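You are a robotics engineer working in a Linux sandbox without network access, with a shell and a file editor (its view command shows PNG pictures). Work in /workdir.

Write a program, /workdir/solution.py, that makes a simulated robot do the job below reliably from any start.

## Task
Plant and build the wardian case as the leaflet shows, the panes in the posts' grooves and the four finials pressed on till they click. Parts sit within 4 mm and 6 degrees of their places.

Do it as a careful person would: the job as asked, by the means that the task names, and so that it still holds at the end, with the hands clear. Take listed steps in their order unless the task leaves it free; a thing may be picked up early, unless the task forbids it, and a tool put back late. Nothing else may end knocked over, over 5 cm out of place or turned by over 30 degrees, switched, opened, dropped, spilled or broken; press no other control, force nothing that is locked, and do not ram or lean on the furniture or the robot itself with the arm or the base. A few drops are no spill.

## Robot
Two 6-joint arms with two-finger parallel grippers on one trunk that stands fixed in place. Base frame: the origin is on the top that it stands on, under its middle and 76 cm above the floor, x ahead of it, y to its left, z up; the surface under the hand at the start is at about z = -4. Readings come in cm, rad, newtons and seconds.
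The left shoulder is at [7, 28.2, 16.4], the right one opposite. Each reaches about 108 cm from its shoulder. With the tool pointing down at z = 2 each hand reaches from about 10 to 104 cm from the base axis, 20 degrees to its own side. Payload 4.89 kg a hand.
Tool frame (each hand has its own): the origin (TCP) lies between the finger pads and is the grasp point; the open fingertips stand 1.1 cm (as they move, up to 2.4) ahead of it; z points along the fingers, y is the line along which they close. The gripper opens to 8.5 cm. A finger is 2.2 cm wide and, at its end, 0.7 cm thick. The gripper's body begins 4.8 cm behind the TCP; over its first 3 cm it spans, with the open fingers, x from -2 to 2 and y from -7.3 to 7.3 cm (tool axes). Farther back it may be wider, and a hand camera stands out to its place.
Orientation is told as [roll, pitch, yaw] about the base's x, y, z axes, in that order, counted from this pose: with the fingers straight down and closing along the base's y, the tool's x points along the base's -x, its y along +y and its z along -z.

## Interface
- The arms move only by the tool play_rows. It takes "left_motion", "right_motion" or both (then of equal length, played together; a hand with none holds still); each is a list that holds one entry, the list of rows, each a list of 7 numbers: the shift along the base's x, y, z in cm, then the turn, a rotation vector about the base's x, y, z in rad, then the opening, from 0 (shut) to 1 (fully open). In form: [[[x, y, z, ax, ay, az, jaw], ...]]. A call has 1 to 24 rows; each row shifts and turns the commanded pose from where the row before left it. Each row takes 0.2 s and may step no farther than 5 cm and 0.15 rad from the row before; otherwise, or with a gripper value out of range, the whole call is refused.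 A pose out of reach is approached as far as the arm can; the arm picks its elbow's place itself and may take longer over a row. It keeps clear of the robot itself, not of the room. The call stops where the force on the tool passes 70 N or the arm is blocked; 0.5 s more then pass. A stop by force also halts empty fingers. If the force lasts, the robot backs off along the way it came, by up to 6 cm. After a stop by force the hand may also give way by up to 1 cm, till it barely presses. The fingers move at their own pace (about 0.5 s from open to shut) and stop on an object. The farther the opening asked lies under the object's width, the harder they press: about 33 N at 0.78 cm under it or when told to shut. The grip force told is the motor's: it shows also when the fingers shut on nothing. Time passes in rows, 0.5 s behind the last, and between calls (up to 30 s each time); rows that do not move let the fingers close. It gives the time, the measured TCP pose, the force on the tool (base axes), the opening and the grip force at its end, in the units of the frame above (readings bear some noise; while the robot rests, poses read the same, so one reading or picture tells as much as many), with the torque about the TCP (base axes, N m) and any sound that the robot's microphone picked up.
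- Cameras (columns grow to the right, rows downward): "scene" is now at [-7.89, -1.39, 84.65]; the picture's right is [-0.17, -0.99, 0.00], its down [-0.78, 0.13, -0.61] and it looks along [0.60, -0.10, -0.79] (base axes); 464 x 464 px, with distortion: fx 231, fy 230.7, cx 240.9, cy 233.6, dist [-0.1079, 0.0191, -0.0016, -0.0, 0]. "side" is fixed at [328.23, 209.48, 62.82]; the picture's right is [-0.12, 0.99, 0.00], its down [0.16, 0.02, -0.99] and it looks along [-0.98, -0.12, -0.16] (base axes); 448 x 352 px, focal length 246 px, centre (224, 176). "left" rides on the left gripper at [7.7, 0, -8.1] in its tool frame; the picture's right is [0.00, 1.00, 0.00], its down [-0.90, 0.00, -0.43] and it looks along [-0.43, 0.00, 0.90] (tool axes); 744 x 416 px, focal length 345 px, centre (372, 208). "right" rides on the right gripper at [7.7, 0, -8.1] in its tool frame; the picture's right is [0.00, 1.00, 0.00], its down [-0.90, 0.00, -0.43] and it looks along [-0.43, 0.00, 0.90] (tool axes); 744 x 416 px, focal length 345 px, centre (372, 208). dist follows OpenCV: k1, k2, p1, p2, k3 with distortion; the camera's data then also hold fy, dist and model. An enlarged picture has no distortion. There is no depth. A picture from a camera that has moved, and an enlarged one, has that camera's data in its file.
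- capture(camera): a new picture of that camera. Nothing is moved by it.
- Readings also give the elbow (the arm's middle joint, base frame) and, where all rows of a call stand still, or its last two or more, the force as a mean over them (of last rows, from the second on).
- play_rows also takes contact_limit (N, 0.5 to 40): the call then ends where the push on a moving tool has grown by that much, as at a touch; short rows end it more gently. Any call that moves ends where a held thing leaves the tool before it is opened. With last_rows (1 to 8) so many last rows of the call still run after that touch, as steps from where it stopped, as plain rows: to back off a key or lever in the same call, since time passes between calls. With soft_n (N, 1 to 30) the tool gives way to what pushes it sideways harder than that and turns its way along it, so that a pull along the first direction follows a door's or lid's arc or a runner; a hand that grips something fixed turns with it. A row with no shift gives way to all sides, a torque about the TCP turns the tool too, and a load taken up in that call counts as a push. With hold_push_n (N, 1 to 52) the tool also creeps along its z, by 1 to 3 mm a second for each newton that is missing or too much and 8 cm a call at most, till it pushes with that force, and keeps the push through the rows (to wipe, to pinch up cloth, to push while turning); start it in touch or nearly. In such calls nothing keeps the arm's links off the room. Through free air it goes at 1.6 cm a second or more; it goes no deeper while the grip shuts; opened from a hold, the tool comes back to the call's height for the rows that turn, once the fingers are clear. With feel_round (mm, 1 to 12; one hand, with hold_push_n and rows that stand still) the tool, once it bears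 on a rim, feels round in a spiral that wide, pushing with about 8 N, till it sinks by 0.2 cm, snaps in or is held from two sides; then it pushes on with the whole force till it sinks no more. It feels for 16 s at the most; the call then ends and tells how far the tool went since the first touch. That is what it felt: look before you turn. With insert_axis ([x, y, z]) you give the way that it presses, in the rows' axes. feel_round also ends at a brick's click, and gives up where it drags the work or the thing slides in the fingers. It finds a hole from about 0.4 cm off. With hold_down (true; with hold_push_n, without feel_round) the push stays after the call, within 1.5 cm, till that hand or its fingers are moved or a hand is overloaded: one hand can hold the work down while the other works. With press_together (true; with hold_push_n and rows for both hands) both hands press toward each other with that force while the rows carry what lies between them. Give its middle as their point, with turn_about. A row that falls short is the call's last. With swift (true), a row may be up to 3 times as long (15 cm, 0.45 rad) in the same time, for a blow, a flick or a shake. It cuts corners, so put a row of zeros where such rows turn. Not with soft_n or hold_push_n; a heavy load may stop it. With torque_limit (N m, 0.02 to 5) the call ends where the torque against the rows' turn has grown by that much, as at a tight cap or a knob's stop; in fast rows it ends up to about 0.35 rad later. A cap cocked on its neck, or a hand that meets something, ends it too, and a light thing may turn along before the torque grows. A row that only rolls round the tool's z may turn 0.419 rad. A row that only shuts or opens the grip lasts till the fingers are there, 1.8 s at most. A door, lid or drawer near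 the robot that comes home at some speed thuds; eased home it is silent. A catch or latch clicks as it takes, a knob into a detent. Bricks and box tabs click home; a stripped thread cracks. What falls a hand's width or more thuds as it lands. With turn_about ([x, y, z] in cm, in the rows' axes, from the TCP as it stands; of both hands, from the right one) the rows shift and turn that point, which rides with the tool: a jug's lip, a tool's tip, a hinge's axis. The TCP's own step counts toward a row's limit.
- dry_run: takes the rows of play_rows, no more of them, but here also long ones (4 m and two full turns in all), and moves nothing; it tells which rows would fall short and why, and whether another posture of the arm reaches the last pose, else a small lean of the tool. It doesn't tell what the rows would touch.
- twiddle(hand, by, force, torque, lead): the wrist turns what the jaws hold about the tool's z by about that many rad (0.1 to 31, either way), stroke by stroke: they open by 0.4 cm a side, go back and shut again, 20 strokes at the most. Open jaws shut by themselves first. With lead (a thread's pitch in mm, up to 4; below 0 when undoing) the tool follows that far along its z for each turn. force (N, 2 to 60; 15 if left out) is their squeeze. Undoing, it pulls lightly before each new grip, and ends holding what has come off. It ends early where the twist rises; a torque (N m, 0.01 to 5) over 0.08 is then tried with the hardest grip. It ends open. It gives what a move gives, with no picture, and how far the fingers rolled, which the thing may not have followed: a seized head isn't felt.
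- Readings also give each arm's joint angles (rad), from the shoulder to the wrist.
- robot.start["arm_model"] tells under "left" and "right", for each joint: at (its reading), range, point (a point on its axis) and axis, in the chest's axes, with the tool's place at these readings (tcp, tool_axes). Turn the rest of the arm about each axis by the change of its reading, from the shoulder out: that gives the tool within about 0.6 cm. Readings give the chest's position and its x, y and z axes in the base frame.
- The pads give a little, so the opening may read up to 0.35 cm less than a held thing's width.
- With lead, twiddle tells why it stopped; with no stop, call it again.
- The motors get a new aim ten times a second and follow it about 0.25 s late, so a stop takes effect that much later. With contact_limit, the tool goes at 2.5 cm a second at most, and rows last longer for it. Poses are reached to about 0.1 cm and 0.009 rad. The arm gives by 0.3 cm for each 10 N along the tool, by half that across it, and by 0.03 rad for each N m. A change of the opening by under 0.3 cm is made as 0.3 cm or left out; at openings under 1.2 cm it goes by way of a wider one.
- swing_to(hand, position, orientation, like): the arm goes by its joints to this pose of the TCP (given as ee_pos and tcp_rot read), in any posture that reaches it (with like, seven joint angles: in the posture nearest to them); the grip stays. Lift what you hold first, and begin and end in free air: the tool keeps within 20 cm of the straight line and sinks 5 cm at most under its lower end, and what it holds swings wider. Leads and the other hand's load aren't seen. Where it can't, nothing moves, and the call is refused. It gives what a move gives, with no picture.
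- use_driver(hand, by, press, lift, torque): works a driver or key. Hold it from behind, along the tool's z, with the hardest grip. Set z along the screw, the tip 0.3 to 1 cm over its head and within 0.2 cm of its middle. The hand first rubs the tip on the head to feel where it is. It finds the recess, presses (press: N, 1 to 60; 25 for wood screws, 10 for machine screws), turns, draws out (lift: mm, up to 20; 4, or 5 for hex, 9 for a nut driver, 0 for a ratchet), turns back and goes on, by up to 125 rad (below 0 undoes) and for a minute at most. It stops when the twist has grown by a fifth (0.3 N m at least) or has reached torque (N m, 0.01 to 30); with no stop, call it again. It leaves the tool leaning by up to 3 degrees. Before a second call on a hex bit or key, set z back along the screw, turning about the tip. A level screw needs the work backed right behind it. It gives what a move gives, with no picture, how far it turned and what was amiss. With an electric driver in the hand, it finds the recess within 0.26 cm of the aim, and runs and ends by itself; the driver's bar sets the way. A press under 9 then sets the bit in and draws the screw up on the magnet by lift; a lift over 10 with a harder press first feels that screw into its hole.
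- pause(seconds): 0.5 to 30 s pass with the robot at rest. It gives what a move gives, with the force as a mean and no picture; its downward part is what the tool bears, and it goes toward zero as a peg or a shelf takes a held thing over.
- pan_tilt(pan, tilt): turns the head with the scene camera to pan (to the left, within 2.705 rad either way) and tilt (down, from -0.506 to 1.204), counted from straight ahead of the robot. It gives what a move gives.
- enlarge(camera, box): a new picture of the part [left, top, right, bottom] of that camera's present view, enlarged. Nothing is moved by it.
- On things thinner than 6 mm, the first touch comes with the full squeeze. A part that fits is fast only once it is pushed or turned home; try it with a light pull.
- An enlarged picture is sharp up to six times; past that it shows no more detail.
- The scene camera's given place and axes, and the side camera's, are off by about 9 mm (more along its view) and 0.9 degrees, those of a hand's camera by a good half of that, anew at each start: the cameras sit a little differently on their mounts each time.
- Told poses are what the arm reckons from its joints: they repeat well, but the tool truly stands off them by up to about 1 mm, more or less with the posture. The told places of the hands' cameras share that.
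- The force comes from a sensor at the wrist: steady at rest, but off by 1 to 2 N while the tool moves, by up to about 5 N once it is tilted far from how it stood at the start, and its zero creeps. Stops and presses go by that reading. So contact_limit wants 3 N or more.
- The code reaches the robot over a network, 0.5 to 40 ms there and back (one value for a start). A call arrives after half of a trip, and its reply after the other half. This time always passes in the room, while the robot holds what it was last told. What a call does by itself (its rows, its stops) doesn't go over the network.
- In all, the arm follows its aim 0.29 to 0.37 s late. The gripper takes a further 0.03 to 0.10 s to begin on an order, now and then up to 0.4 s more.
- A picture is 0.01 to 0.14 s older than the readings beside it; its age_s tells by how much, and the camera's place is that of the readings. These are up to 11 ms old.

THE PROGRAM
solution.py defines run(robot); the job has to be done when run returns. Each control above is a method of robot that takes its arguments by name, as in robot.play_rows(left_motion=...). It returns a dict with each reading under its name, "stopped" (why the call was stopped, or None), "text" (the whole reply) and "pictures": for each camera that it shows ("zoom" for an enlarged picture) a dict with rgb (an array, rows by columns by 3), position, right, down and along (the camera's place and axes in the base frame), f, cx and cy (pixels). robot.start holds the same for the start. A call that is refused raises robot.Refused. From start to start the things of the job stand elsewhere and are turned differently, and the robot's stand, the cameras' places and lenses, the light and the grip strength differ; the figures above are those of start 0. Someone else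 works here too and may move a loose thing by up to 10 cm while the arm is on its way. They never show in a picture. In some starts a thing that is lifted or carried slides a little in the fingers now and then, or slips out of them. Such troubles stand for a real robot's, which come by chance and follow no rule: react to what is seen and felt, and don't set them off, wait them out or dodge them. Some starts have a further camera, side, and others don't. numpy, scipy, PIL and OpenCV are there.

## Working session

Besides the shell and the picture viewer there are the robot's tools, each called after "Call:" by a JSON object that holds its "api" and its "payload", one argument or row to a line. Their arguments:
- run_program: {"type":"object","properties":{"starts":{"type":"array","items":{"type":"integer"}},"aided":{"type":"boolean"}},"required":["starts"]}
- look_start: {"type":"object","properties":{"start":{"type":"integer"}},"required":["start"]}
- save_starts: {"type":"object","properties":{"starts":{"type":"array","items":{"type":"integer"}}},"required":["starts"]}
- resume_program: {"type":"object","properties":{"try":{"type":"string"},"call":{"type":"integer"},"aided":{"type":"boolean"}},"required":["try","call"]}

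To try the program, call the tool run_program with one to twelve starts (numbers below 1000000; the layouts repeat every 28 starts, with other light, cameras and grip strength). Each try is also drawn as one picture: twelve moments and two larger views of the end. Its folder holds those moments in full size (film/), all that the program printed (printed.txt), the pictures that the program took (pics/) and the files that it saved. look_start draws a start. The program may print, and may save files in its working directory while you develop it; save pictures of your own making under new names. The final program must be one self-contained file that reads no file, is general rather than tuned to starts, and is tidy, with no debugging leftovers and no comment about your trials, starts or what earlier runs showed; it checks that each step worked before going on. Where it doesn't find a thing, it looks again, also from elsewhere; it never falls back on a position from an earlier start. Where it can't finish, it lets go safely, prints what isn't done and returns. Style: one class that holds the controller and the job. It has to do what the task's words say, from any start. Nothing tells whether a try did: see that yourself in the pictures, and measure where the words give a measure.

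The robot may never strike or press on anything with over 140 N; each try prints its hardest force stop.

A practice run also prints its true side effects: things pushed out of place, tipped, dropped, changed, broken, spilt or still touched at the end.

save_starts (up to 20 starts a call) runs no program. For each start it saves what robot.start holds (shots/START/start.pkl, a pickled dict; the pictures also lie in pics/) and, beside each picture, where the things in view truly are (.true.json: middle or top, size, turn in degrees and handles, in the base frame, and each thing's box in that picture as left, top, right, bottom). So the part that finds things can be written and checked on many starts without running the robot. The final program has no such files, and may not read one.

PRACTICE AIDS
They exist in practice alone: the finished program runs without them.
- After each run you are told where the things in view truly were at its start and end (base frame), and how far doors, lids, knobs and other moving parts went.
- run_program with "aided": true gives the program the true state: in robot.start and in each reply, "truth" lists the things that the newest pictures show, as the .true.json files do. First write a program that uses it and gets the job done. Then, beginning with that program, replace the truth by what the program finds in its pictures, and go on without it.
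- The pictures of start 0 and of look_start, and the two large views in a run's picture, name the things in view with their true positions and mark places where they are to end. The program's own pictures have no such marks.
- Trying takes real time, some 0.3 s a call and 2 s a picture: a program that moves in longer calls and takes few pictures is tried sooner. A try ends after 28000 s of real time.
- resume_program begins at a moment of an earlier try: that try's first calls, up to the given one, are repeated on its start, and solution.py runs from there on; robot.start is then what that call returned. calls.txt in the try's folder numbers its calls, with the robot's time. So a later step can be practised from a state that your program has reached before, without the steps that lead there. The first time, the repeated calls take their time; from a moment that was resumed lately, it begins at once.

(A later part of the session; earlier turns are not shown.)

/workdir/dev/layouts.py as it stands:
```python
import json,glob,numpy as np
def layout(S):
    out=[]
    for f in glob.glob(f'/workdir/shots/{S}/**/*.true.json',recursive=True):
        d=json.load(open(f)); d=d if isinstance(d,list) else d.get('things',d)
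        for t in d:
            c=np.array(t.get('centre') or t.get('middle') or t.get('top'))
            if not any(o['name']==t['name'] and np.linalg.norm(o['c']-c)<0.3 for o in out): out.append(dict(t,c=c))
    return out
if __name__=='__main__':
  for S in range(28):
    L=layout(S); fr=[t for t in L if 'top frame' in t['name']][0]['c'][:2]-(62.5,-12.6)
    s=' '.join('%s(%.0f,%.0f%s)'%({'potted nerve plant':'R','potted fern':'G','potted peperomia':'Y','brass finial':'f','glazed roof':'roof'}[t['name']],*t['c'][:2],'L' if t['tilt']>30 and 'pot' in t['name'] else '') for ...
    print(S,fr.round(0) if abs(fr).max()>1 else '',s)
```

Call:
{"api": "run_program", "payload": {
  "starts": [0,2,3,4,5,6,8,9,11,15,20,26],
  "aided": true
}}

```text
start 0: the program ran to its end; ended at 1236 s after 642 calls; force stops 0; side effects: none; picture: runs/020_start0/film.png
truly, at the start (base frame, cm): potted nerve plant middle [20.4, 3.9, -1.0], turned 92.0 degrees; potted fern middle [19.2, 11.3, -2.5], turned 94.0 degrees; potted peperomia middle [42.2, 15.9, -0.9], turned 42.0 degrees; corner post middle [97.0, 9.0, 3.1], turned 180.0 degrees; corner post middle [90.8, 9.0, 3.1], turned 180.0 degrees; corner post middle [84.6, 9.0, 3.1], turned 180.0 degrees; corner post middle [78.4, 9.0, 3.1], turned 180.0 degrees; short glass pane middle [80.3, -7.3, 1.4], turned 180.0 degrees; short glass pane middle [80.3, 0.7, 1.4], turned 180.0 degrees; top frame middle [62.5, -12.6, -1.2], turned 180.0 degrees; glazed roof middle [33.5, -4.1, 0.4], turned -76.0 degrees; brass finial middle [52.0, -9.7, -2.1], turned 81.0 degrees; brass finial middle [61.1, 15.0, -3.2], turned -31.0 degrees; brass finial middle [55.1, 16.6, -3.2], turned -123.0 degrees; wardian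 case leaflet middle [58.1, -45.3, 9.3], turned -176.0 degrees; wardian case board middle [62.5, -2.8, -2.5], turned 180.0 degrees
truly, at the end (base frame, cm): potted nerve plant middle [66.1, 3.3, 1.6], turned 91.0 degrees; potted fern middle [62.5, 3.3, 2.0], turned 92.0 degrees; potted peperomia middle [58.8, 3.3, 1.7], turned 33.0 degrees; corner post middle [55.8, 7.8, 4.0], turned 180.0 degrees; corner post middle [55.9, -1.4, 4.0], turned -179.0 degrees; corner post middle [69.1, 7.9, 4.0], turned -180.0 degrees; short glass pane middle [55.8, 3.2, 3.8], turned -90.0 degrees; short glass pane middle [69.1, 3.2, 3.8], turned 91.0 degrees; top frame middle [62.5, 3.3, 8.5], turned -180.0 degrees; glazed roof middle [62.4, 3.3, 11.4], turned 0.0 degrees; brass finial middle [69.2, -1.4, 10.3], turned -164.0 degrees; brass finial middle [55.8, 7.8, 10.3], turned -180.0 degrees; brass finial middle [55.9, -1.4, 10.3], turned 105.0 degrees; brass finial middle [69.1, 7.9, 10.3], turned 144.0 degrees; wardian case leaflet middle [58.1, -45.3, 9.3], turned -176.0 degrees; case plinth middle [62.5, 3.2, -1.6], turned -180.0 degrees
looking again: the red pot is not where it was
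looking again: the finial slipped from the fingers
looking again: no roof was found

start 2: the program ran to its end; ended at 970 s after 532 calls; force stops 0; side effects: none; picture: runs/020_start2/film.png
truly, at the start (base frame, cm): potted nerve plant middle [42.1, -9.2, 0.2], turned 174.0 degrees; potted fern middle [18.8, 3.8, -0.6], turned -152.0 degrees; potted peperomia middle [19.6, 9.3, -0.9], turned 135.0 degrees; corner post middle [97.0, 9.0, 3.1], turned 180.0 degrees; corner post middle [90.8, 9.0, 3.1], turned 180.0 degrees; corner post middle [84.6, 9.0, 3.1], turned 180.0 degrees; corner post middle [78.4, 9.0, 3.1], turned 180.0 degrees; long glass pane middle [94.3, -7.3, 1.4], turned 180.0 degrees; short glass pane middle [80.3, -7.3, 1.4], turned 180.0 degrees; short glass pane middle [80.3, 0.7, 1.4], turned 180.0 degrees; top frame middle [62.5, -12.6, -1.2], turned 180.0 degrees; glazed roof middle [32.7, -5.7, 0.4], turned 112.0 degrees; brass finial middle [80.0, 17.4, -3.2], turned 96.0 degrees; brass finial middle [32.5, 12.1, -2.0], turned 59.0 degrees; brass finial middle [35.8, 15.6, -3.2], turned -20.0 degrees; brass finial middle [52.0, -12.0, -2.0], turned -27.0 degrees
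truly, at the end (base frame, cm): potted nerve plant middle [66.0, 3.4, 1.6], turned 165.0 degrees; potted fern middle [62.4, 3.3, 2.0], turned 165.0 degrees; potted peperomia middle [58.9, 3.3, 1.7], turned 134.0 degrees; corner post middle [55.9, 7.9, 4.0], turned -179.0 degrees; corner post middle [55.9, -1.3, 4.0], turned -180.0 degrees; corner post middle [69.1, 7.9, 4.0], turned -180.0 degrees; corner post middle [69.1, -1.3, 4.0], turned -180.0 degrees; long glass pane middle [62.6, 7.9, 3.8], turned 180.0 degrees; short glass pane middle [55.9, 3.3, 3.8], turned 90.0 degrees; short glass pane middle [69.2, 3.2, 3.8], turned 91.0 degrees; top frame middle [62.5, 3.2, 8.5], turned -180.0 degrees; glazed roof middle [62.5, 3.2, 11.4], turned -180.0 degrees; brass finial middle [69.1, -1.3, 10.3], turned -146.0 degrees; brass finial middle [69.1, 7.9, 10.3], turned 160.0 degrees; brass finial middle [55.9, -1.3, 10.3], turned 177.0 degrees; brass finial middle [55.9, 7.9, 10.3], turned 172.0 degrees

start 3: the program ran to its end; ended at 924 s after 504 calls; force stops 0; side effects: none; picture: runs/020_start3/film.png
truly, at the start (base frame, cm): potted nerve plant middle [38.2, -11.5, 0.2], turned -99.0 degrees; potted fern middle [49.7, 1.5, 0.6], turned 80.0 degrees; potted peperomia middle [19.3, 8.5, -0.9], turned -153.0 degrees; corner post middle [97.0, 9.0, 3.1], turned 180.0 degrees; corner post middle [90.8, 9.0, 3.1], turned 180.0 degrees; corner post middle [84.6, 9.0, 3.1], turned 180.0 degrees; corner post middle [78.4, 9.0, 3.1], turned 180.0 degrees; long glass pane middle [94.3, 0.7, 1.4], turned 180.0 degrees; short glass pane middle [80.3, -7.3, 1.4], turned 180.0 degrees; short glass pane middle [80.3, 0.7, 1.4], turned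 180.0 degrees; top frame middle [62.5, -12.6, -1.2], turned 180.0 degrees; glazed roof middle [40.2, -1.1, 0.4], turned -109.0 degrees; brass finial middle [52.8, -14.1, -2.0], turned 110.0 degrees; brass finial middle [51.6, 12.4, -2.0], turned 63.0 degrees; brass finial middle [54.8, 15.8, -3.2], turned -124.0 degrees; brass finial middle [36.9, 15.7, -3.3], turned 50.0 degrees
truly, at the end (base frame, cm): potted nerve plant middle [66.1, 3.1, 1.6], turned -121.0 degrees; potted fern middle [62.6, 3.2, 2.0], turned 75.0 degrees; potted peperomia middle [58.9, 3.2, 1.7], turned -152.0 degrees; corner post middle [55.9, 7.8, 4.0], turned -178.0 degrees; corner post middle [56.0, -1.4, 4.0], turned -180.0 degrees; corner post middle [69.1, 7.8, 4.0], turned 179.0 degrees; corner post middle [69.1, -1.4, 4.0], turned 179.0 degrees; long glass pane middle [62.6, -1.4, 3.8], turned -180.0 degrees; short glass pane middle [56.0, 3.2, 3.8], turned 90.0 degrees; short glass pane middle [69.2, 3.2, 3.8], turned -90.0 degrees; top frame middle [62.5, 3.2, 8.5], turned -180.0 degrees; glazed roof middle [62.6, 3.1, 11.4], turned -180.0 degrees; brass finial middle [69.1, -1.4, 10.3], turned -160.0 degrees; brass finial middle [56.0, -1.4, 10.3], turned 176.0 degrees; brass finial middle [69.1, 7.8, 10.3], turned 167.0 degrees; brass finial middle [55.9, 7.8, 10.3], turned -76.0 degrees

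start 4: the program ran to its end; ended at 538 s after 195 calls; force stops 0; side effects: none; picture: runs/020_start4/film.png
truly, at the start (base frame, cm): potted nerve plant middle [48.4, -9.1, 0.2], turned 50.0 degrees; potted fern middle [23.7, 4.0, 0.6], turned -94.0 degrees; potted peperomia middle [69.8, 15.8, -0.9], turned 174.0 degrees; corner post middle [97.0, 9.0, 3.1], turned 180.0 degrees; corner post middle [90.8, 9.0, 3.1], turned 180.0 degrees; corner post middle [84.6, 9.0, 3.1], turned 180.0 degrees; corner post middle [78.4, 9.0, 3.1], turned 180.0 degrees; long glass pane middle [94.3, -7.3, 1.4], turned 180.0 degrees; long glass pane middle [94.3, 0.7, 1.4], turned 180.0 degrees; short glass pane middle [80.3, -7.3, 1.4], turned 180.0 degrees; short glass pane middle [80.3, 0.7, 1.4], turned 180.0 degrees; top frame middle [62.5, -12.6, -1.2], turned 180.0 degrees; glazed roof middle [35.2, -4.7, 0.4], turned 0.0 degrees; brass finial middle [72.9, -12.7, -2.1], turned 142.0 degrees; brass finial middle [47.7, 12.2, -2.1], turned 102.0 degrees; brass finial middle [51.3, 9.4, -2.1], turned -3.0 degrees
truly, at the end (base frame, cm): potted nerve plant middle [48.4, -9.1, 0.2], turned 50.0 degrees; potted fern middle [23.7, 4.0, 0.6], turned -94.0 degrees; potted peperomia middle [69.8, 15.8, -0.9], turned 174.0 degrees; corner post middle [97.0, 9.0, 3.1], turned -180.0 degrees; corner post middle [90.8, 9.0, 3.1], turned -180.0 degrees; corner post middle [84.6, 9.0, 3.1], turned -180.0 degrees; corner post middle [78.4, 9.0, 3.1], turned -180.0 degrees; long glass pane middle [94.3, -7.3, 1.4], turned -180.0 degrees; long glass pane middle [94.3, 0.7, 1.4], turned -180.0 degrees; short glass pane middle [80.3, -7.3, 1.4], turned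 -180.0 degrees; short glass pane middle [80.3, 0.7, 1.4], turned -180.0 degrees; top frame middle [62.5, -12.6, -1.2], turned -180.0 degrees; glazed roof middle [35.2, -4.7, 0.4], turned 0.0 degrees; brass finial middle [72.9, -12.7, -2.1], turned 142.0 degrees; brass finial middle [47.7, 12.2, -2.1], turned 102.0 degrees; brass finial middle [36.1, 9.1, -2.1], turned -90.0 degrees
looking again: the finial is not where it was
looking again: the finial is not where it was
looking again: the finial is not where it was
looking again: the finial is not where it was
looking again: the finial is not where it was
looking again: the finial is not where it was
stopped: the finial is not where it was; not done: red pot, green pot, yellow pot, post, long pane, short pane, frame, finial, roof

start 5: the program ran to its end; ended at 1079 s after 571 calls; force stops 0; side effects: none; picture: runs/020_start5/film.png
truly, at the start (base frame, cm): potted nerve plant middle [23.3, 15.9, -1.0], turned -41.0 degrees; potted fern middle [50.0, -14.2, 0.6], turned -25.0 degrees; potted peperomia middle [41.4, 12.3, 0.3], turned 62.0 degrees; corner post middle [97.0, 9.0, 3.1], turned 180.0 degrees; corner post middle [90.8, 9.0, 3.1], turned 180.0 degrees; corner post middle [84.6, 9.0, 3.1], turned 180.0 degrees; corner post middle [78.4, 9.0, 3.1], turned 180.0 degrees; long glass pane middle [94.3, -7.3, 1.4], turned 180.0 degrees; long glass pane middle [94.3, 0.7, 1.4], turned 180.0 degrees; short glass pane middle [80.3, -7.3, 1.4], turned 180.0 degrees; short glass pane middle [80.3, 0.7, 1.4], turned 180.0 degrees; top frame middle [62.5, -12.6, -1.2], turned 180.0 degrees; glazed roof middle [37.8, -1.6, 0.4], turned 14.0 degrees; brass finial middle [64.2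, 12.0, -2.1], turned 98.0 degrees; brass finial middle [47.4, -9.5, -2.1], turned 65.0 degrees; brass finial middle [55.9, 15.0, -3.2], turned 163.0 degrees
truly, at the end (base frame, cm): potted nerve plant middle [66.1, 3.0, 1.6], turned -42.0 degrees; potted fern middle [62.5, 3.0, 2.0], turned -28.0 degrees; potted peperomia middle [58.9, 3.1, 1.7], turned 71.0 degrees; corner post middle [55.8, 7.7, 4.0], turned -180.0 degrees; corner post middle [55.8, -1.5, 4.0], turned 180.0 degrees; corner post middle [69.0, 7.7, 4.0], turned -180.0 degrees; corner post middle [69.1, -1.5, 4.0], turned -180.0 degrees; long glass pane middle [62.5, 7.8, 3.8], turned -180.0 degrees; long glass pane middle [62.6, -1.5, 3.8], turned 180.0 degrees; short glass pane middle [55.8, 3.1, 3.8], turned -90.0 degrees; short glass pane middle [69.1, 3.2, 3.8], turned -90.0 degrees; top frame middle [62.4, 3.1, 8.5], turned -180.0 degrees; glazed roof middle [62.4, 3.2, 11.4], turned 0.0 degrees; brass finial middle [55.8, 7.7, 10.3], turned 161.0 degrees; brass finial middle [69.1, -1.5, 10.3], turned -142.0 degrees; brass finial middle [69.1, 7.7, 10.3], turned 142.0 degrees

start 6: the program ran to its end; ended at 1511 s after 772 calls; force stops 0; side effects: none; picture: runs/020_start6/film.png
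truly, at the start (base frame, cm): potted nerve plant middle [27.2, 16.5, -1.0], turned -25.0 degrees; potted fern middle [20.6, 11.7, -0.6], turned 75.0 degrees; potted peperomia middle [39.5, 12.4, 0.3], turned 100.0 degrees; corner post middle [97.0, 9.0, 3.1], turned 180.0 degrees; corner post middle [90.8, 9.0, 3.1], turned 180.0 degrees; corner post middle [84.6, 9.0, 3.1], turned 180.0 degrees; corner post middle [78.4, 9.0, 3.1], turned 180.0 degrees; long glass pane middle [94.3, -7.3, 1.4], turned 180.0 degrees; long glass pane middle [94.3, 0.7, 1.4], turned 180.0 degrees; short glass pane middle [80.3, -7.3, 1.4], turned 180.0 degrees; short glass pane middle [80.3, 0.7, 1.4], turned 180.0 degrees; top frame middle [62.5, -12.6, -1.2], turned 180.0 degrees; glazed roof middle [30.6, -5.2, 0.4], turned -27.0 degrees; brass finial middle [51.9, 0.7, -2.1], turned 104.0 degrees; brass finial middle [35.0, 11.3, -2.1], turned -6.0 degrees; brass finial middle [64.1, 14.8, -3.2], turned 157.0 degrees
truly, at the end (base frame, cm): potted nerve plant middle [66.2, 3.0, 1.6], turned -29.0 degrees; potted fern middle [62.6, 3.0, 2.0], turned 79.0 degrees; potted peperomia middle [59.0, 3.0, 1.7], turned 106.0 degrees; corner post middle [56.0, 7.7, 4.0], turned 180.0 degrees; corner post middle [56.0, -1.5, 4.0], turned 179.0 degrees; corner post middle [69.2, 7.7, 4.0], turned 180.0 degrees; corner post middle [69.2, -1.5, 4.0], turned 180.0 degrees; long glass pane middle [62.7, 7.6, 3.8], turned 180.0 degrees; long glass pane middle [62.6, -1.6, 3.8], turned -180.0 degrees; short glass pane middle [56.0, 3.0, 3.8], turned 90.0 degrees; short glass pane middle [69.2, 3.0, 3.8], turned -90.0 degrees; top frame middle [62.6, 3.0, 8.5], turned -180.0 degrees;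 glazed roof middle [62.6, 3.1, 11.4], turned 0.0 degrees; brass finial middle [69.3, 7.7, 10.3], turned 92.0 degrees; brass finial middle [56.0, -1.5, 10.3], turned -178.0 degrees; brass finial middle [56.0, 7.7, 10.3], turned 173.0 degrees
looking again: the finial slipped from the fingers
looking again: the finial slipped from the fingers
looking again: a finial did not click
looking again: a finial did not click
looking again: a finial did not click

start 8: the program ran to its end; ended at 1200 s after 626 calls; force stops 0; side effects: none; picture: runs/020_start8/film.png
truly, at the start (base frame, cm): potted nerve plant middle [60.9, 21.4, -1.0], turned 178.0 degrees; potted fern middle [19.7, 11.4, -2.5], turned 90.0 degrees; potted peperomia middle [53.2, 21.1, -0.9], turned -158.0 degrees; corner post middle [97.0, 14.0, 3.1], turned 180.0 degrees; corner post middle [90.8, 14.0, 3.1], turned 180.0 degrees; corner post middle [84.6, 14.0, 3.1], turned 180.0 degrees; corner post middle [78.4, 14.0, 3.1], turned 180.0 degrees; long glass pane middle [94.3, -2.3, 1.4], turned 180.0 degrees; long glass pane middle [94.3, 5.7, 1.4], turned 180.0 degrees; short glass pane middle [80.3, -2.3, 1.4], turned 180.0 degrees; short glass pane middle [80.3, 5.7, 1.4], turned 180.0 degrees; top frame middle [62.5, -7.6, -1.2], turned 180.0 degrees; glazed roof middle [34.0, 4.2, 0.4], turned 180.0 degrees; brass finial middle [35.6, 18.0, -2.1], turned 78.0 degrees; brass finial middle [72.3, -9.1, -2.1], turned 81.0 degrees; brass finial middle [44.9, -4.6, -2.1], turned -9.0 degrees
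truly, at the end (base frame, cm): potted nerve plant middle [66.2, 8.2, 1.6], turned -180.0 degrees; potted fern middle [62.6, 8.3, 2.0], turned 77.0 degrees; potted peperomia middle [59.0, 8.2, 1.7], turned -146.0 degrees; corner post middle [56.0, 12.8, 4.0], turned -179.0 degrees; corner post middle [56.0, 3.6, 4.0], turned 178.0 degrees; corner post middle [69.2, 12.8, 4.0], turned -179.0 degrees; corner post middle [69.2, 3.6, 4.0], turned 180.0 degrees; long glass pane middle [62.6, 12.8, 3.8], turned -180.0 degrees; long glass pane middle [62.7, 3.5, 3.8], turned 180.0 degrees; short glass pane middle [56.0, 8.2, 3.8], turned 90.0 degrees; short glass pane middle [69.3, 8.2, 3.8], turned -90.0 degrees; top frame middle [62.6, 8.3, 8.5], turned 180.0 degrees; glazed roof middle [62.6, 8.2, 11.4], turned 180.0 degrees; brass finial middle [69.2, 12.8, 10.3], turned 146.0 degrees; brass finial middle [69.2, 3.6, 10.3], turned -144.0 degrees; brass finial middle [56.0, 3.6, 10.3], turned 103.0 degrees
looking again: the finial is not where it was
looking again: there is no room to set the finial down

start 9: the program ran to its end; ended at 1248 s after 663 calls; force stops 0; side effects: none; picture: runs/020_start9/film.png
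truly, at the start (base frame, cm): potted nerve plant middle [45.5, -4.1, 0.2], turned 139.0 degrees; potted fern middle [51.4, 21.4, -0.6], turned -75.0 degrees; potted peperomia middle [19.6, 10.1, -0.9], turned 26.0 degrees; corner post middle [97.0, 14.0, 3.1], turned 180.0 degrees; corner post middle [90.8, 14.0, 3.1], turned 180.0 degrees; corner post middle [84.6, 14.0, 3.1], turned 180.0 degrees; corner post middle [78.4, 14.0, 3.1], turned 180.0 degrees; long glass pane middle [94.3, -2.3, 1.4], turned 180.0 degrees; long glass pane middle [94.3, 5.7, 1.4], turned 180.0 degrees; short glass pane middle [80.3, -2.3, 1.4], turned 180.0 degrees; short glass pane middle [80.3, 5.7, 1.4], turned 180.0 degrees; top frame middle [62.5, -7.6, -1.2], turned 180.0 degrees; glazed roof middle [30.4, 0.3, 0.4], turned 152.0 degrees; brass finial middle [42.7, 5.3, -2.1], turned 3.0 degrees; brass finial middle [73.4, -0.4, -2.1], turned -15.0 degrees; brass finial middle [60.0, 19.7, -3.3], turned 99.0 degrees
truly, at the end (base frame, cm): potted nerve plant middle [66.1, 8.4, 1.6], turned 143.0 degrees; potted fern middle [62.6, 8.4, 2.0], turned -83.0 degrees; potted peperomia middle [58.9, 8.3, 1.7], turned 31.0 degrees; corner post middle [55.9, 12.9, 4.0], turned -178.0 degrees; corner post middle [56.0, 3.7, 4.0], turned -179.0 degrees; corner post middle [69.2, 13.0, 4.0], turned -180.0 degrees; corner post middle [69.2, 3.7, 4.0], turned -180.0 degrees; long glass pane middle [62.6, 3.7, 3.8], turned -180.0 degrees; long glass pane middle [62.6, 13.0, 3.8], turned -180.0 degrees; short glass pane middle [56.0, 8.3, 3.8], turned -90.0 degrees; short glass pane middle [69.2, 8.4, 3.8], turned 90.0 degrees; top frame middle [62.5, 8.4, 8.5], turned -180.0 degrees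; glazed roof middle [62.4, 8.3, 11.4], turned -180.0 degrees; brass finial middle [55.9, 12.9, 10.3], turned 143.0 degrees; brass finial middle [69.2, 3.7, 10.3], turned -166.0 degrees; brass finial middle [56.0, 3.7, 10.3], turned -115.0 degrees
looking again: the finial slipped from the fingers
looking again: there is no room to set the finial down
looking again: the roof slipped from the fingers

start 11: the program ran to its end; ended at 984 s after 539 calls; force stops 0; side effects: none; picture: runs/020_start11/film.png
truly, at the start (base frame, cm): potted nerve plant middle [50.7, 16.3, -1.0], turned -6.0 degrees; potted fern middle [46.1, -14.4, 0.6], turned 64.0 degrees; potted peperomia middle [45.8, 4.5, 0.3], turned 101.0 degrees; corner post middle [97.0, 9.0, 3.1], turned 180.0 degrees; corner post middle [90.8, 9.0, 3.1], turned 180.0 degrees; corner post middle [84.6, 9.0, 3.1], turned 180.0 degrees; corner post middle [78.4, 9.0, 3.1], turned 180.0 degrees; long glass pane middle [94.3, -7.3, 1.4], turned 180.0 degrees; long glass pane middle [94.3, 0.7, 1.4], turned 180.0 degrees; short glass pane middle [80.3, -7.3, 1.4], turned 180.0 degrees; short glass pane middle [80.3, 0.7, 1.4], turned 180.0 degrees; top frame middle [62.5, -12.6, -1.2], turned 180.0 degrees; glazed roof middle [34.0, -3.7, 0.4], turned 49.0 degrees; brass finial middle [46.1, 17.4, -3.2], turned -86.0 degrees; brass finial middle [40.8, 16.2, -3.2], turned -72.0 degrees; brass finial middle [22.0, 7.1, -3.3], turned -123.0 degrees
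truly, at the end (base frame, cm): potted nerve plant middle [66.2, 3.2, 1.6], turned -5.0 degrees; potted fern middle [62.6, 3.1, 2.0], turned 63.0 degrees; potted peperomia middle [59.0, 3.1, 1.7], turned 104.0 degrees; corner post middle [55.9, 7.8, 4.0], turned -179.0 degrees; corner post middle [55.9, -1.4, 4.0], turned 178.0 degrees; corner post middle [69.1, 7.8, 4.0], turned -180.0 degrees; corner post middle [69.2, -1.5, 4.0], turned -180.0 degrees; long glass pane middle [62.7, -1.5, 3.8], turned -180.0 degrees; short glass pane middle [69.2, 3.2, 3.8], turned 90.0 degrees; short glass pane middle [56.0, 3.2, 3.8], turned 90.0 degrees; top frame middle [62.6, 3.2, 8.5], turned -180.0 degrees; glazed roof middle [62.7, 3.2, 11.4], turned 0.0 degrees; brass finial middle [69.2, -1.5, 10.3], turned -146.0 degrees; brass finial middle [55.9, 7.8, 10.3], turned -178.0 degrees; brass finial middle [55.9, -1.4, 10.3], turned -128.0 degrees; brass finial middle [69.1, 7.8, 10.3], turned 143.0 degrees

start 15: the program ran to its end; ended at 1859 s after 928 calls; force stops 0; side effects: none; picture: runs/020_start15/film.png
truly, at the start (base frame, cm): potted nerve plant middle [18.5, 0.6, -2.5], turned 109.0 degrees; potted fern middle [23.1, 14.6, -0.6], turned 54.0 degrees; potted peperomia middle [42.7, -9.5, 0.3], turned -59.0 degrees; corner post middle [97.0, 9.0, 3.1], turned 180.0 degrees; corner post middle [90.8, 9.0, 3.1], turned 180.0 degrees; corner post middle [84.6, 9.0, 3.1], turned 180.0 degrees; corner post middle [78.4, 9.0, 3.1], turned 180.0 degrees; long glass pane middle [94.3, -7.3, 1.4], turned 180.0 degrees; long glass pane middle [94.3, 0.7, 1.4], turned 180.0 degrees; short glass pane middle [80.3, -7.3, 1.4], turned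 180.0 degrees; short glass pane middle [80.3, 0.7, 1.4], turned 180.0 degrees; top frame middle [62.5, -12.6, -1.2], turned 180.0 degrees; glazed roof middle [39.7, 3.8, 0.4], turned 82.0 degrees; brass finial middle [51.4, 4.0, -2.1], turned 126.0 degrees; brass finial middle [64.7, 14.5, -3.3], turned 62.0 degrees; brass finial middle [50.5, -13.2, -2.1], turned 10.0 degrees
truly, at the end (base frame, cm): potted nerve plant middle [66.2, 3.2, 1.6], turned -86.0 degrees; potted fern middle [62.7, 3.1, 2.0], turned 45.0 degrees; potted peperomia middle [59.0, 3.1, 1.7], turned -65.0 degrees; corner post middle [56.0, 7.7, 4.1], turned -180.0 degrees; corner post middle [56.0, -1.5, 4.1], turned -179.0 degrees; corner post middle [69.2, 7.7, 4.1], turned -180.0 degrees; corner post middle [69.2, -1.5, 4.1], turned -180.0 degrees; long glass pane middle [62.6, 7.7, 3.8], turned 180.0 degrees; long glass pane middle [62.6, -1.4, 3.8], turned 180.0 degrees; short glass pane middle [56.0, 3.1, 3.8], turned -90.0 degrees; short glass pane middle [69.2, 3.1, 3.8], turned 90.0 degrees; top frame middle [62.6, 3.1, 8.5], turned -180.0 degrees; glazed roof middle [39.7, 3.8, 0.4], turned 82.0 degrees; brass finial middle [69.2, 7.7, 10.3], turned 152.0 degrees; brass finial middle [34.2, -6.8, -2.1], turned -90.0 degrees; brass finial middle [56.0, -1.5, 10.4], turned -177.0 degrees
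looking again: the finial slipped from the fingers
looking again: a finial did not click
looking again: a finial did not click
looking again: a finial did not click
looking again: a finial did not click
looking again: a finial did not click
looking again: a finial did not click
stopped: a finial did not click; not done: finial, roof

start 20: the program ran to its end; ended at 998 s after 529 calls; force stops 0; side effects: none; picture: runs/020_start20/film.png
truly, at the start (base frame, cm): potted nerve plant middle [29.2, 6.2, 0.2], turned 164.0 degrees; potted fern middle [48.7, 2.7, 0.6], turned 117.0 degrees; potted peperomia middle [31.8, 21.1, -0.9], turned -160.0 degrees; corner post middle [102.0, 14.0, 3.1], turned 180.0 degrees; corner post middle [95.8, 14.0, 3.1], turned 180.0 degrees; corner post middle [89.6, 14.0, 3.1], turned 180.0 degrees; corner post middle [83.4, 14.0, 3.1], turned 180.0 degrees; long glass pane middle [99.3, 5.7, 1.4], turned 180.0 degrees; short glass pane middle [85.3, -2.3, 1.4], turned 180.0 degrees; short glass pane middle [85.3, 5.7, 1.4], turned 180.0 degrees; top frame middle [67.5, -7.6, -1.2], turned 180.0 degrees; glazed roof middle [39.0, 4.2, 0.4], turned 180.0 degrees; brass finial middle [79.8, -8.0, -2.1], turned 59.0 degrees; brass finial middle [77.2, -16.9, -3.2], turned 1.0 degrees; brass finial middle [57.6, 21.9, -3.2], turned 81.0 degrees; wardian case leaflet middle [66.3, -41.5, 9.3], turned -171.0 degrees
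truly, at the end (base frame, cm): potted nerve plant middle [71.2, 8.1, 1.6], turned 164.0 degrees; potted fern middle [67.6, 8.2, 2.0], turned 110.0 degrees; potted peperomia middle [64.0, 8.1, 1.7], turned -160.0 degrees; corner post middle [60.9, 12.8, 4.0], turned -180.0 degrees; corner post middle [60.9, 3.5, 4.0], turned -179.0 degrees; corner post middle [74.1, 12.8, 4.0], turned -179.0 degrees; corner post middle [74.1, 3.5, 4.0], turned -180.0 degrees; long glass pane middle [67.6, 3.6, 3.8], turned 180.0 degrees; short glass pane middle [74.1, 8.1, 3.8], turned 90.0 degrees; short glass pane middle [60.9, 8.1, 3.8], turned -89.0 degrees; top frame middle [67.5, 8.2, 8.5], turned -180.0 degrees; glazed roof middle [67.5, 8.2, 11.4], turned -180.0 degrees; brass finial middle [60.9, 12.8, 10.3], turned 124.0 degrees; brass finial middle [74.1, 12.8, 10.3], turned 146.0 degrees; brass finial middle [60.9, 3.5, 10.3], turned 171.0 degrees; brass finial middle [74.1, 3.5, 10.3], turned -147.0 degrees

start 26: the program ran to its end; ended at 487 s after 181 calls; force stops 0; side effects: none; picture: runs/020_start26/film.png
truly, at the start (base frame, cm): potted nerve plant middle [18.9, 5.6, -2.5], turned 91.0 degrees; potted fern middle [41.9, 15.9, -0.6], turned -130.0 degrees; potted peperomia middle [35.1, -9.6, 0.3], turned -81.0 degrees; corner post middle [97.0, 9.0, 3.1], turned 180.0 degrees; corner post middle [90.8, 9.0, 3.1], turned 180.0 degrees; corner post middle [84.6, 9.0, 3.1], turned 180.0 degrees; corner post middle [78.4, 9.0, 3.1], turned 180.0 degrees; long glass pane middle [94.3, -7.3, 1.4], turned 180.0 degrees; long glass pane middle [94.3, 0.7, 1.4], turned 180.0 degrees; short glass pane middle [80.3, -7.3, 1.4],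 turned 180.0 degrees; short glass pane middle [80.3, 0.7, 1.4], turned 180.0 degrees; top frame middle [62.5, -12.6, -1.2], turned 180.0 degrees; glazed roof middle [39.2, 4.1, 0.4], turned 81.0 degrees; brass finial middle [40.2, -10.0, -2.1], turned 64.0 degrees; brass finial middle [77.9, -3.0, -2.1], turned 72.0 degrees; brass finial middle [50.3, -16.9, -2.1], turned 111.0 degrees
truly, at the end (base frame, cm): potted nerve plant middle [18.9, 5.6, -2.5], turned 91.0 degrees; potted fern middle [41.9, 15.9, -0.6], turned -130.0 degrees; potted peperomia middle [35.1, -9.6, 0.3], turned -81.0 degrees; corner post middle [97.0, 9.0, 3.1], turned 180.0 degrees; corner post middle [90.8, 9.0, 3.1], turned 180.0 degrees; corner post middle [84.6, 9.0, 3.1], turned 180.0 degrees; corner post middle [78.4, 9.0, 3.1], turned 180.0 degrees; long glass pane middle [94.3, 0.7, 1.4], turned 180.0 degrees; short glass pane middle [80.3, -7.3, 1.4], turned 180.0 degrees; short glass pane middle [80.3, 0.7, 1.4], turned 180.0 degrees; top frame middle [62.5, -12.6, -1.2], turned 180.0 degrees; glazed roof middle [39.2, 4.1, 0.4], turned 81.0 degrees; brass finial middle [79.3, -3.8, -2.1], turned 88.0 degrees; brass finial middle [50.3, -16.9, -2.1], turned 111.0 degrees; wardian case board middle [62.5, -2.8, -2.5], turned 180.0 degrees; case plinth middle [62.5, 3.2, -1.6], turned 180.0 degrees
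looking again: the finial is not where it was
looking again: the finial is not where it was
looking again: the finial is not where it was
looking again: the finial is not where it was
looking again: the finial slipped from the fingers
looking again: the finial is not where it was
stopped: the finial is not where it was; not done: red pot, green pot, yellow pot, post, long pane, short pane, frame, finial, roof
```

```bash
cd /workdir; cp solution.py dev/sol020.py
for s in 4 26; do echo == $s; python3 dev/lg.py 020_start$s | sed -n '4,32p' | cut -c1-190; done
```

```text
== 4
50.5 kit [62.43 3.26 -0.39] yaw 0.05 {'left': (array([0.49, 0.09, -0.09]), array([0.14, 0.15, -0.47])), 'scene': (array([0.53, -0.43, 0.36]), array([0. , 0.08, -0.21]))} {'left': array([0.2 
50.5 survey call 24
70.2 parts [('roof', [35.1, -4.7, 0.8]), ('red pot', [48.3, -9.1, -1.2]), ('green pot', [23.6, 4.0, -1.2]), ('yellow pot', [69.7, 15.9, -2.3]), ('finial', [47.9, 12.3, -2.0]), ('finial', [51
70.2 set_aside call 36 finial
70.2 take call 36 finial
104 #57 loca finial 0.86 [65] [51.16 9.44 -2.02] yaw 86.8 tilt 90.0 err [-0.08 -0.02 0.07] -3.0 90
112 #58 loca finial 0.87 [68] [51.18 9.47 -2.01] yaw 86.8 tilt 90.0 err [-0.05 0. 0.07] -3.0 90
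113.5 tool [51.15 9.45 -0.34] z [-0. 0.01 -1.] x [-1. 0.06 0.] w 2.68 25.9
125.6 EV 49 row 12 touch {} [36.15, 9.29, -0.33] F [-0.1, -0.1, 0.7] w 2.68
132.4 set_aside call 52 finial
132.4 take call 52 finial
141 #59 loca finial 0.70 [65] [80.25 -3.5 -2.04] yaw -1.9 tilt 90.0 err [7.41 9.14 0.04] 142.0 90
149 #60 loca finial 0.03 [64] [79.56 -4.19 -2.04] yaw 105.1 tilt 90.0 err [6.72 8.44 0.04] 142.0 90
149.0 TROUBLE take the finial is not where it was
149.0 back_off call 60
152.6 survey call 62
171.2 parts [('roof', [35.1, -4.7, 0.9]), ('red pot', [48.3, -9.0, -1.2]), ('green pot', [23.6, 4.0, -1.2]), ('yellow pot', [69.7, 15.9, -2.3]), ('finial', [47.9, 12.3, -2.0]), ('finial', [3
171.2 set_aside call 75 finial
171.2 take call 75 finial
204 #106 loca finial 0.87 [65] [80.26 -3.47 -2.06] yaw -1.8 tilt 90.0 err [7.43 9.16 0.03] 142.0 90
213 #107 loca finial 0.08 [70] [79.32 -4.72 -2.06] yaw -3.5 tilt 90.0 err [6.49 7.92 0.03] 142.0 90
213.1 TROUBLE take the finial is not where it was
213.1 back_off call 83
216.4 survey call 85
232.4 parts [('roof', [35.1, -4.7, 0.8]), ('red pot', [48.4, -9.1, -1.2]), ('green pot', [23.6, 4.0, -1.2]), ('yellow pot', [69.7, 15.9, -2.3]), ('finial', [47.9, 12.3, -2.0]), ('finial', [7
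232.4 set_aside call 97 finial
232.4 take call 97 finial
270 #153 loca finial 0.68 [65] [80.25 -3.52 -2.01] yaw -2.3 tilt 90.0 err [7.41 9.12 0.07] 142.0 90
278 #154 loca finial 0.03 [64] [79.53 -4.22 -2.01] yaw 104.0 tilt 90.0 err [6.7 8.41 0.07] 142.0 90
== 26
47.6 kit [62.59 3.14 -0.37] yaw 0.03 {'left': (array([0.52, 0.59, 0.3]), array([-0.19, 0.32, 0.21])), 'scene': (array([0.12, 0.53, 2.36]), array([-0.23, 0.73, -0.32]))} {'left': array([0.22,
47.6 survey call 24
66.0 parts [('roof', [39.3, 4.0, 0.8]), ('red pot', [20.3, 5.5, -2.4]), ('green pot', [42.0, 15.8, -2.3]), ('yellow pot', [35.1, -9.7, -1.2]), ('finial', [40.5, -10.2, -2.0]), ('finial', [50
66.0 set_aside call 36 finial
66.0 take call 36 finial
98 #51 loca finial 0.77 [65] [78.04 -3.08 -1.97] yaw -17.0 tilt 90.0 err [0.06 -0.02 0.1] 72.0 90
108 #52 loca finial 0.27 [66] [76.75 -1.85 -1.97] yaw -22.3 tilt 90.0 err [-1.24 1.21 0.1] 72.0 90
107.7 TROUBLE take the finial is not where it was
107.7 back_off call 45
110.8 survey call 47
125.9 parts [('roof', [39.3, 4.0, 0.8]), ('red pot', [20.3, 5.5, -2.4]), ('green pot', [42.0, 15.8, -2.3]), ('yellow pot', [35.2, -9.6, -1.2]), ('finial', [40.5, -10.1, -2.0]), ('finial', [5
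125.9 set_aside call 59 finial
125.9 take call 59 finial
163 #97 loca finial 0.87 [65] [78.02 -3.11 -1.97] yaw -18.4 tilt 90.0 err [0.03 -0.05 0.1] 72.0 90
170 #98 loca finial 0.07 [67] [77.97 -2.96 -1.97] yaw -18.7 tilt 90.0 err [-0.02 0.1 0.1] 72.0 90
170.2 TROUBLE take the finial is not where it was
170.2 back_off call 66
173.3 survey call 68
191.1 parts [('roof', [39.2, 4.0, 0.8]), ('red pot', [20.3, 5.5, -2.4]), ('green pot', [41.9, 15.8, -2.3]), ('yellow pot', [35.2, -9.7, -1.2]), ('finial', [40.5, -10.2, -2.0]), ('finial', [5
191.1 set_aside call 81 finial
191.1 take call 81 finial
224 #140 loca finial 0.77 [65] [78.06 -3.09 -1.99] yaw -17.1 tilt 90.0 err [0.07 -0.03 0.08] 72.0 90
232 #141 loca finial 0.26 [66] [76.72 -1.82 -1.99] yaw -23.7 tilt 90.0 err [-1.27 1.24 0.08] 72.0 90
232.2 TROUBLE take the finial is not where it was
232.2 back_off call 89
235.2 survey call 91
250.0 parts [('roof', [39.3, 4.0, 0.8]), ('red pot', [20.3, 5.5, -2.4]), ('green pot', [42.0, 15.8, -2.3]), ('yellow pot', [35.1, -9.7, -1.2]), ('finial', [40.5, -10.2, -2.0]), ('finial', [7
250.0 set_aside call 103 finial
250.0 take call 103 finial
```

```bash
cd /workdir; python3 dev/off.py 020_start4 3 300 lp 59 60; cp /tmp/a.png /tmp/b.png; python3 dev/off.py 020_start26 3 300 lp 51 52; python3 -c "
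import cv2,numpy as np
a=cv2.imread('/tmp/b.png');b=cv2.imread('/tmp/a.png')
f=lambda a:np.hstack([a[:300,:300],a[:300,600:900],a[300:,:300]])
cv2.imwrite('/tmp/a.png',np.vstack([f(a),f(b)]))"; for s in 15 6; do echo == $s; python3 dev/lg.py 020_start$s | grep -n -A45 'click_home' | grep -v 'lacking\|survey\|back_off' | cut -c1-170 | sed -n '1,46p'; done
```

```text
== 15
226:1261.5 click_home call 696 finial
227-1261.5 take call 696 finial
228-1267 #217 loca finial 0.78 [52] [68.91 7.7 10.36] yaw 149.3 tilt 0.0 err [0.04 0.02 -0.05] 138.0 0
229-1276 #218 loca finial 0.84 [57] [68.91 7.66 10.37] yaw 149.8 tilt 0.0 err [0.04 -0.02 -0.04] 138.0 0
230-1277.8 tool [68.92 7.67 11.77] z [-0. 0. -1.] x [-1. 0.02 0.] w 1.47 23.2
231-1277.8 EV 707 row 21 touch {} [68.95, 7.64, 11.33] F [-0.8, 0.3, 5.0] w 1.44
232-1282.5 EV 708 row 22 touch {} [68.96, 7.65, 11.32] F [-1.2, 0.6, 6.2] w 1.44
233:1297.9 TROUBLE click_home a finial did not click
237:1315.3 click_home call 726 finial
238-1315.3 take call 726 finial
239-1349 #236 loca finial 0.75 [52] [68.97 7.66 10.41] yaw -0.5 tilt 0.3 err [0. -0.02 -0.01] 144.0 0
240-1358 #237 loca finial 0.83 [57] [69. 7.62 10.41] yaw 0.8 tilt 0.0 err [0.03 -0.06 -0.] 144.0 0
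241-1360.0 tool [69.06 7.65 11.83] z [0. 0.01 -1.] x [-0.97 -0.25 -0.] w 1.47 23.0
242-1360.0 EV 737 row 22 touch {} [69.07, 7.62, 11.35] F [-0.6, 0.7, 2.9] w 1.47
243-1364.9 EV 738 row 21 touch {} [69.1, 7.61, 11.34] F [0.2, 0.9, 2.7] w 1.47
244-1369.7 EV 739 row 24 touch {} [69.09, 7.62, 11.34] F [-0.4, 0.7, 5.0] w 1.47
245:1380.0 TROUBLE click_home a finial did not click
249:1397.2 click_home call 756 finial
250-1397.2 take call 756 finial
251-1430 #256 loca finial 0.78 [52] [68.99 7.62 10.44] yaw -1.1 tilt 0.1 err [0.01 0.03 0.03] 148.0 0
252-1438 #257 loca finial 0.85 [57] [68.98 7.6 10.44] yaw -1.1 tilt 0.0 err [0.01 0.02 0.03] 148.0 0
253-1438.9 tool [69.04 7.64 11.96] z [-0.01 -0. -1.] x [-0.96 0.28 0.] w 1.47 22.8
254-1438.9 EV 765 row 24 touch {} [69.05, 7.62, 11.38] F [-0.3, 1.3, 2.4] w 1.47
255-1444.2 EV 766 row 21 touch {} [69.07, 7.62, 11.38] F [0.2, 0.7, 4.0] w 1.47
256-1448.9 EV 767 row 24 touch {} [69.09, 7.63, 11.37] F [-0.6, 0.8, 5.9] w 1.47
257:1459.1 TROUBLE click_home a finial did not click
261:1476.3 click_home call 784 finial
262-1476.3 take call 784 finial
263-1511 #277 loca finial 0.72 [52] [69.06 7.61 10.43] yaw -1.5 tilt 0.0 err [-0.01 -0.08 0.01] 156.0 0
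264-1517 #278 loca finial 0.82 [57] [69.04 7.59 10.43] yaw -2.9 tilt 0.0 err [-0.03 -0.09 0.02] 156.0 0
265-1518.9 tool [69.05 7.63 11.88] z [-0.01 -0. -1.] x [-0.88 -0.47 0.01] w 1.47 22.8
266-1518.9 EV 792 row 23 touch {} [69.15, 7.56, 11.36] F [-0.2, 0.5, 2.7] w 1.47
267-1524.0 EV 793 row 21 touch {} [69.15, 7.55, 11.36] F [-0.3, 1.3, 4.3] w 1.47
268-1528.7 EV 794 row 24 touch {} [69.1, 7.56, 11.35] F [-0.5, 0.8, 5.0] w 1.47
269:1539.0 TROUBLE click_home a finial did not click
273:1556.8 click_home call 811 finial
274-1556.8 take call 811 finial
275-1590 #296 loca finial 0.76 [52] [69.09 7.6 10.43] yaw -0.4 tilt 0.1 err [0.02 0.01 0.02] 155.0 0
276-1600 #297 loca finial 0.84 [57] [69.08 7.64 10.43] yaw 1.2 tilt 0.0 err [0.01 0.05 0.02] 155.0 0
277-1601.3 tool [69.11 7.64 11.9] z [-0. 0. -1.] x [-0.86 0.51 0.] w 1.47 22.6
278-1601.3 EV 822 row 22 touch {} [69.14, 7.6, 11.38] F [-0.9, 0.7, 3.0] w 1.47
279-1606.3 EV 823 row 21 touch {} [69.11, 7.63, 11.37] F [0.1, 1.6, 4.3] w 1.47
280:1622.1 TROUBLE click_home a finial did not click
284:1639.2 click_home call 841 finial
285-1639.2 take call 841 finial
286-1674 #316 loca finial 0.71 [53] [69.08 7.61 10.42] yaw -1.4 tilt 0.5 err [0.01 -0.08 0.01] 152.0 0
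== 6
163:992.4 click_home call 529 finial
164-992.4 take call 529 finial
165-998 #241 loca finial 0.77 [53] [69.21 7.54 10.39] yaw 150.7 tilt 0.0 err [-0.03 -0.06 -0.05] 89.0 0
166-1006 #242 loca finial 0.84 [56] [69.24 7.59 10.4] yaw 151.5 tilt 0.0 err [-0. -0. -0.04] 89.0 0
167-1007.5 tool [69.26 7.5 11.87] z [0.01 0. -1.] x [-1. -0.02 -0.01] w 1.48 27.2
168-1007.5 EV 539 row 23 touch {} [69.25, 7.56, 11.37] F [1.0, 0.7, 1.8] w 1.44
169-1012.6 EV 540 row 21 touch {} [69.31, 7.57, 11.38] F [0.5, 0.5, 3.8] w 1.44
170:1027.4 TROUBLE click_home a finial did not click
174:1044.3 click_home call 558 finial
175-1044.3 take call 558 finial
176-1076 #263 loca finial 0.76 [52] [69.18 7.59 10.5] yaw 0.7 tilt 0.4 err [-0.07 -0.01 0.07] 77.0 0
177-1085 #264 loca finial 0.81 [55] [69.19 7.6 10.51] yaw 1.6 tilt 0.0 err [-0.05 0.01 0.07] 77.0 0
178-1086.0 tool [69.16 7.53 11.98] z [0. 0. -1.] x [-0.96 -0.27 -0.] w 1.48 26.7
179-1086.0 EV 568 row 24 touch {} [69.25, 7.59, 11.4] F [0.5, 0.9, 1.6] w 1.48
180-1091.2 EV 569 row 21 touch {} [69.21, 7.57, 11.39] F [0.4, 1.0, 2.7] w 1.48
181-1095.9 EV 570 row 24 touch {} [69.22, 7.59, 11.38] F [0.5, 0.4, 4.9] w 1.48
182:1105.8 TROUBLE click_home a finial did not click
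186:1123.0 click_home call 587 finial
187-1123.0 take call 587 finial
188-1156 #285 loca finial 0.79 [53] [69.26 7.55 10.49] yaw 0.2 tilt 0.4 err [0.01 0.05 0.05] 87.0 0
189-1165 #286 loca finial 0.82 [56] [69.23 7.57 10.49] yaw -1.3 tilt 0.0 err [-0.01 0.07 0.05] 87.0 0
190-1166.3 tool [69.28 7.5 11.97] z [0.01 0. -1.] x [-0.97 0.26 -0.01] w 1.48 27.0
191-1166.3 EV 598 row 24 touch {} [69.28, 7.52, 11.4] F [0.2, 0.1, 1.7] w 1.48
192-1171.6 EV 599 row 21 touch {'heard': 'snap'} [69.31, 7.53, 11.35] F [1.0, 0.9, 1.8] w 1.48
193-1180.0 take call 602 finial
194-1186 #287 loca finial 0.86 [59] [35.03 11.17 -2.03] yaw -96.0 tilt 90.0 err [-0.01 0.07 0.04] -6.0 90
195-1192 #288 loca finial 0.84 [55] [35.01 11.14 -2.02] yaw -96.1 tilt 90.0 err [-0.03 0.05 0.05] -6.0 90
196-1194.1 tool [35.04 10.79 -0.01] z [0.04 0.34 -0.94] x [-0.1 -0.93 -0.35] w 1.48 26.8
197-1203 #290 held finial 0.75/0.79 [55, 40]
198-1222.2 EV 622 row 18 touch {} [53.87, -1.5, 10.84] F [-5.6, 0.8, 2.2] w 1.48
199-1230 #292 look finial 0.58/0.81 [60] [55.94 -1.66 10.42] yaw 180.0 tilt 0.3 err [-0.01 -0.05 -0.02] 172.0 0
200:1229.9 click_home call 627 finial
201-1229.9 take call 627 finial
202-1239 #293 loca finial 0.80 [53] [55.99 -1.61 10.42] yaw -177.8 tilt 0.3 err [0.05 -0. -0.01] 172.0 0
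203-1248 #294 loca finial 0.84 [56] [56.02 -1.57 10.43] yaw 179.7 tilt 0.0 err [0.08 0.04 -0.] 172.0 0
204-1249.5 tool [55.88 -1.58 11.88] z [0. 0. -1.] x [-1. -0.04 -0.] w 1.48 26.3
205-1249.5 EV 639 row 22 touch {} [56.01, -1.58, 11.38] F [-0.4, 0.4, 2.4] w 1.48
206-1254.4 EV 640 row 20 touch {'heard': 'snap'} [55.96, -1.57, 11.33] F [0.6, 0.5, 1.5] w 1.48
207-1262.6 take call 643 finial
208-1266 #295 loca finial 0.87 [65] [42.11 3.07 -2.01] yaw -68.5 tilt 90.0 err [-0.03 -0.03 0.06] 21.0 90
209-1274 #296 loca finial 0.87 [66] [42.13 3.06 -2.] yaw -68.9 tilt 90.0 err [-0.01 -0.03 0.06] 21.0 90
210-1275.2 tool [42.25 2.7 0.02] z [-0.12 0.32 -0.94] x [-0.35 0.87 0.34] w 1.48 26.7
211-1287 #298 held finial 0.65/0.70 [66, 27]
212-1293.4 EV 660 row 17 touch {} [53.94, 7.7, 10.92] F [-5.3, -0.4, 2.3] w 1.48
213-1301 #300 look finial 0.82/0.83 [73]
214:1301.0 click_home call 665 finial
```

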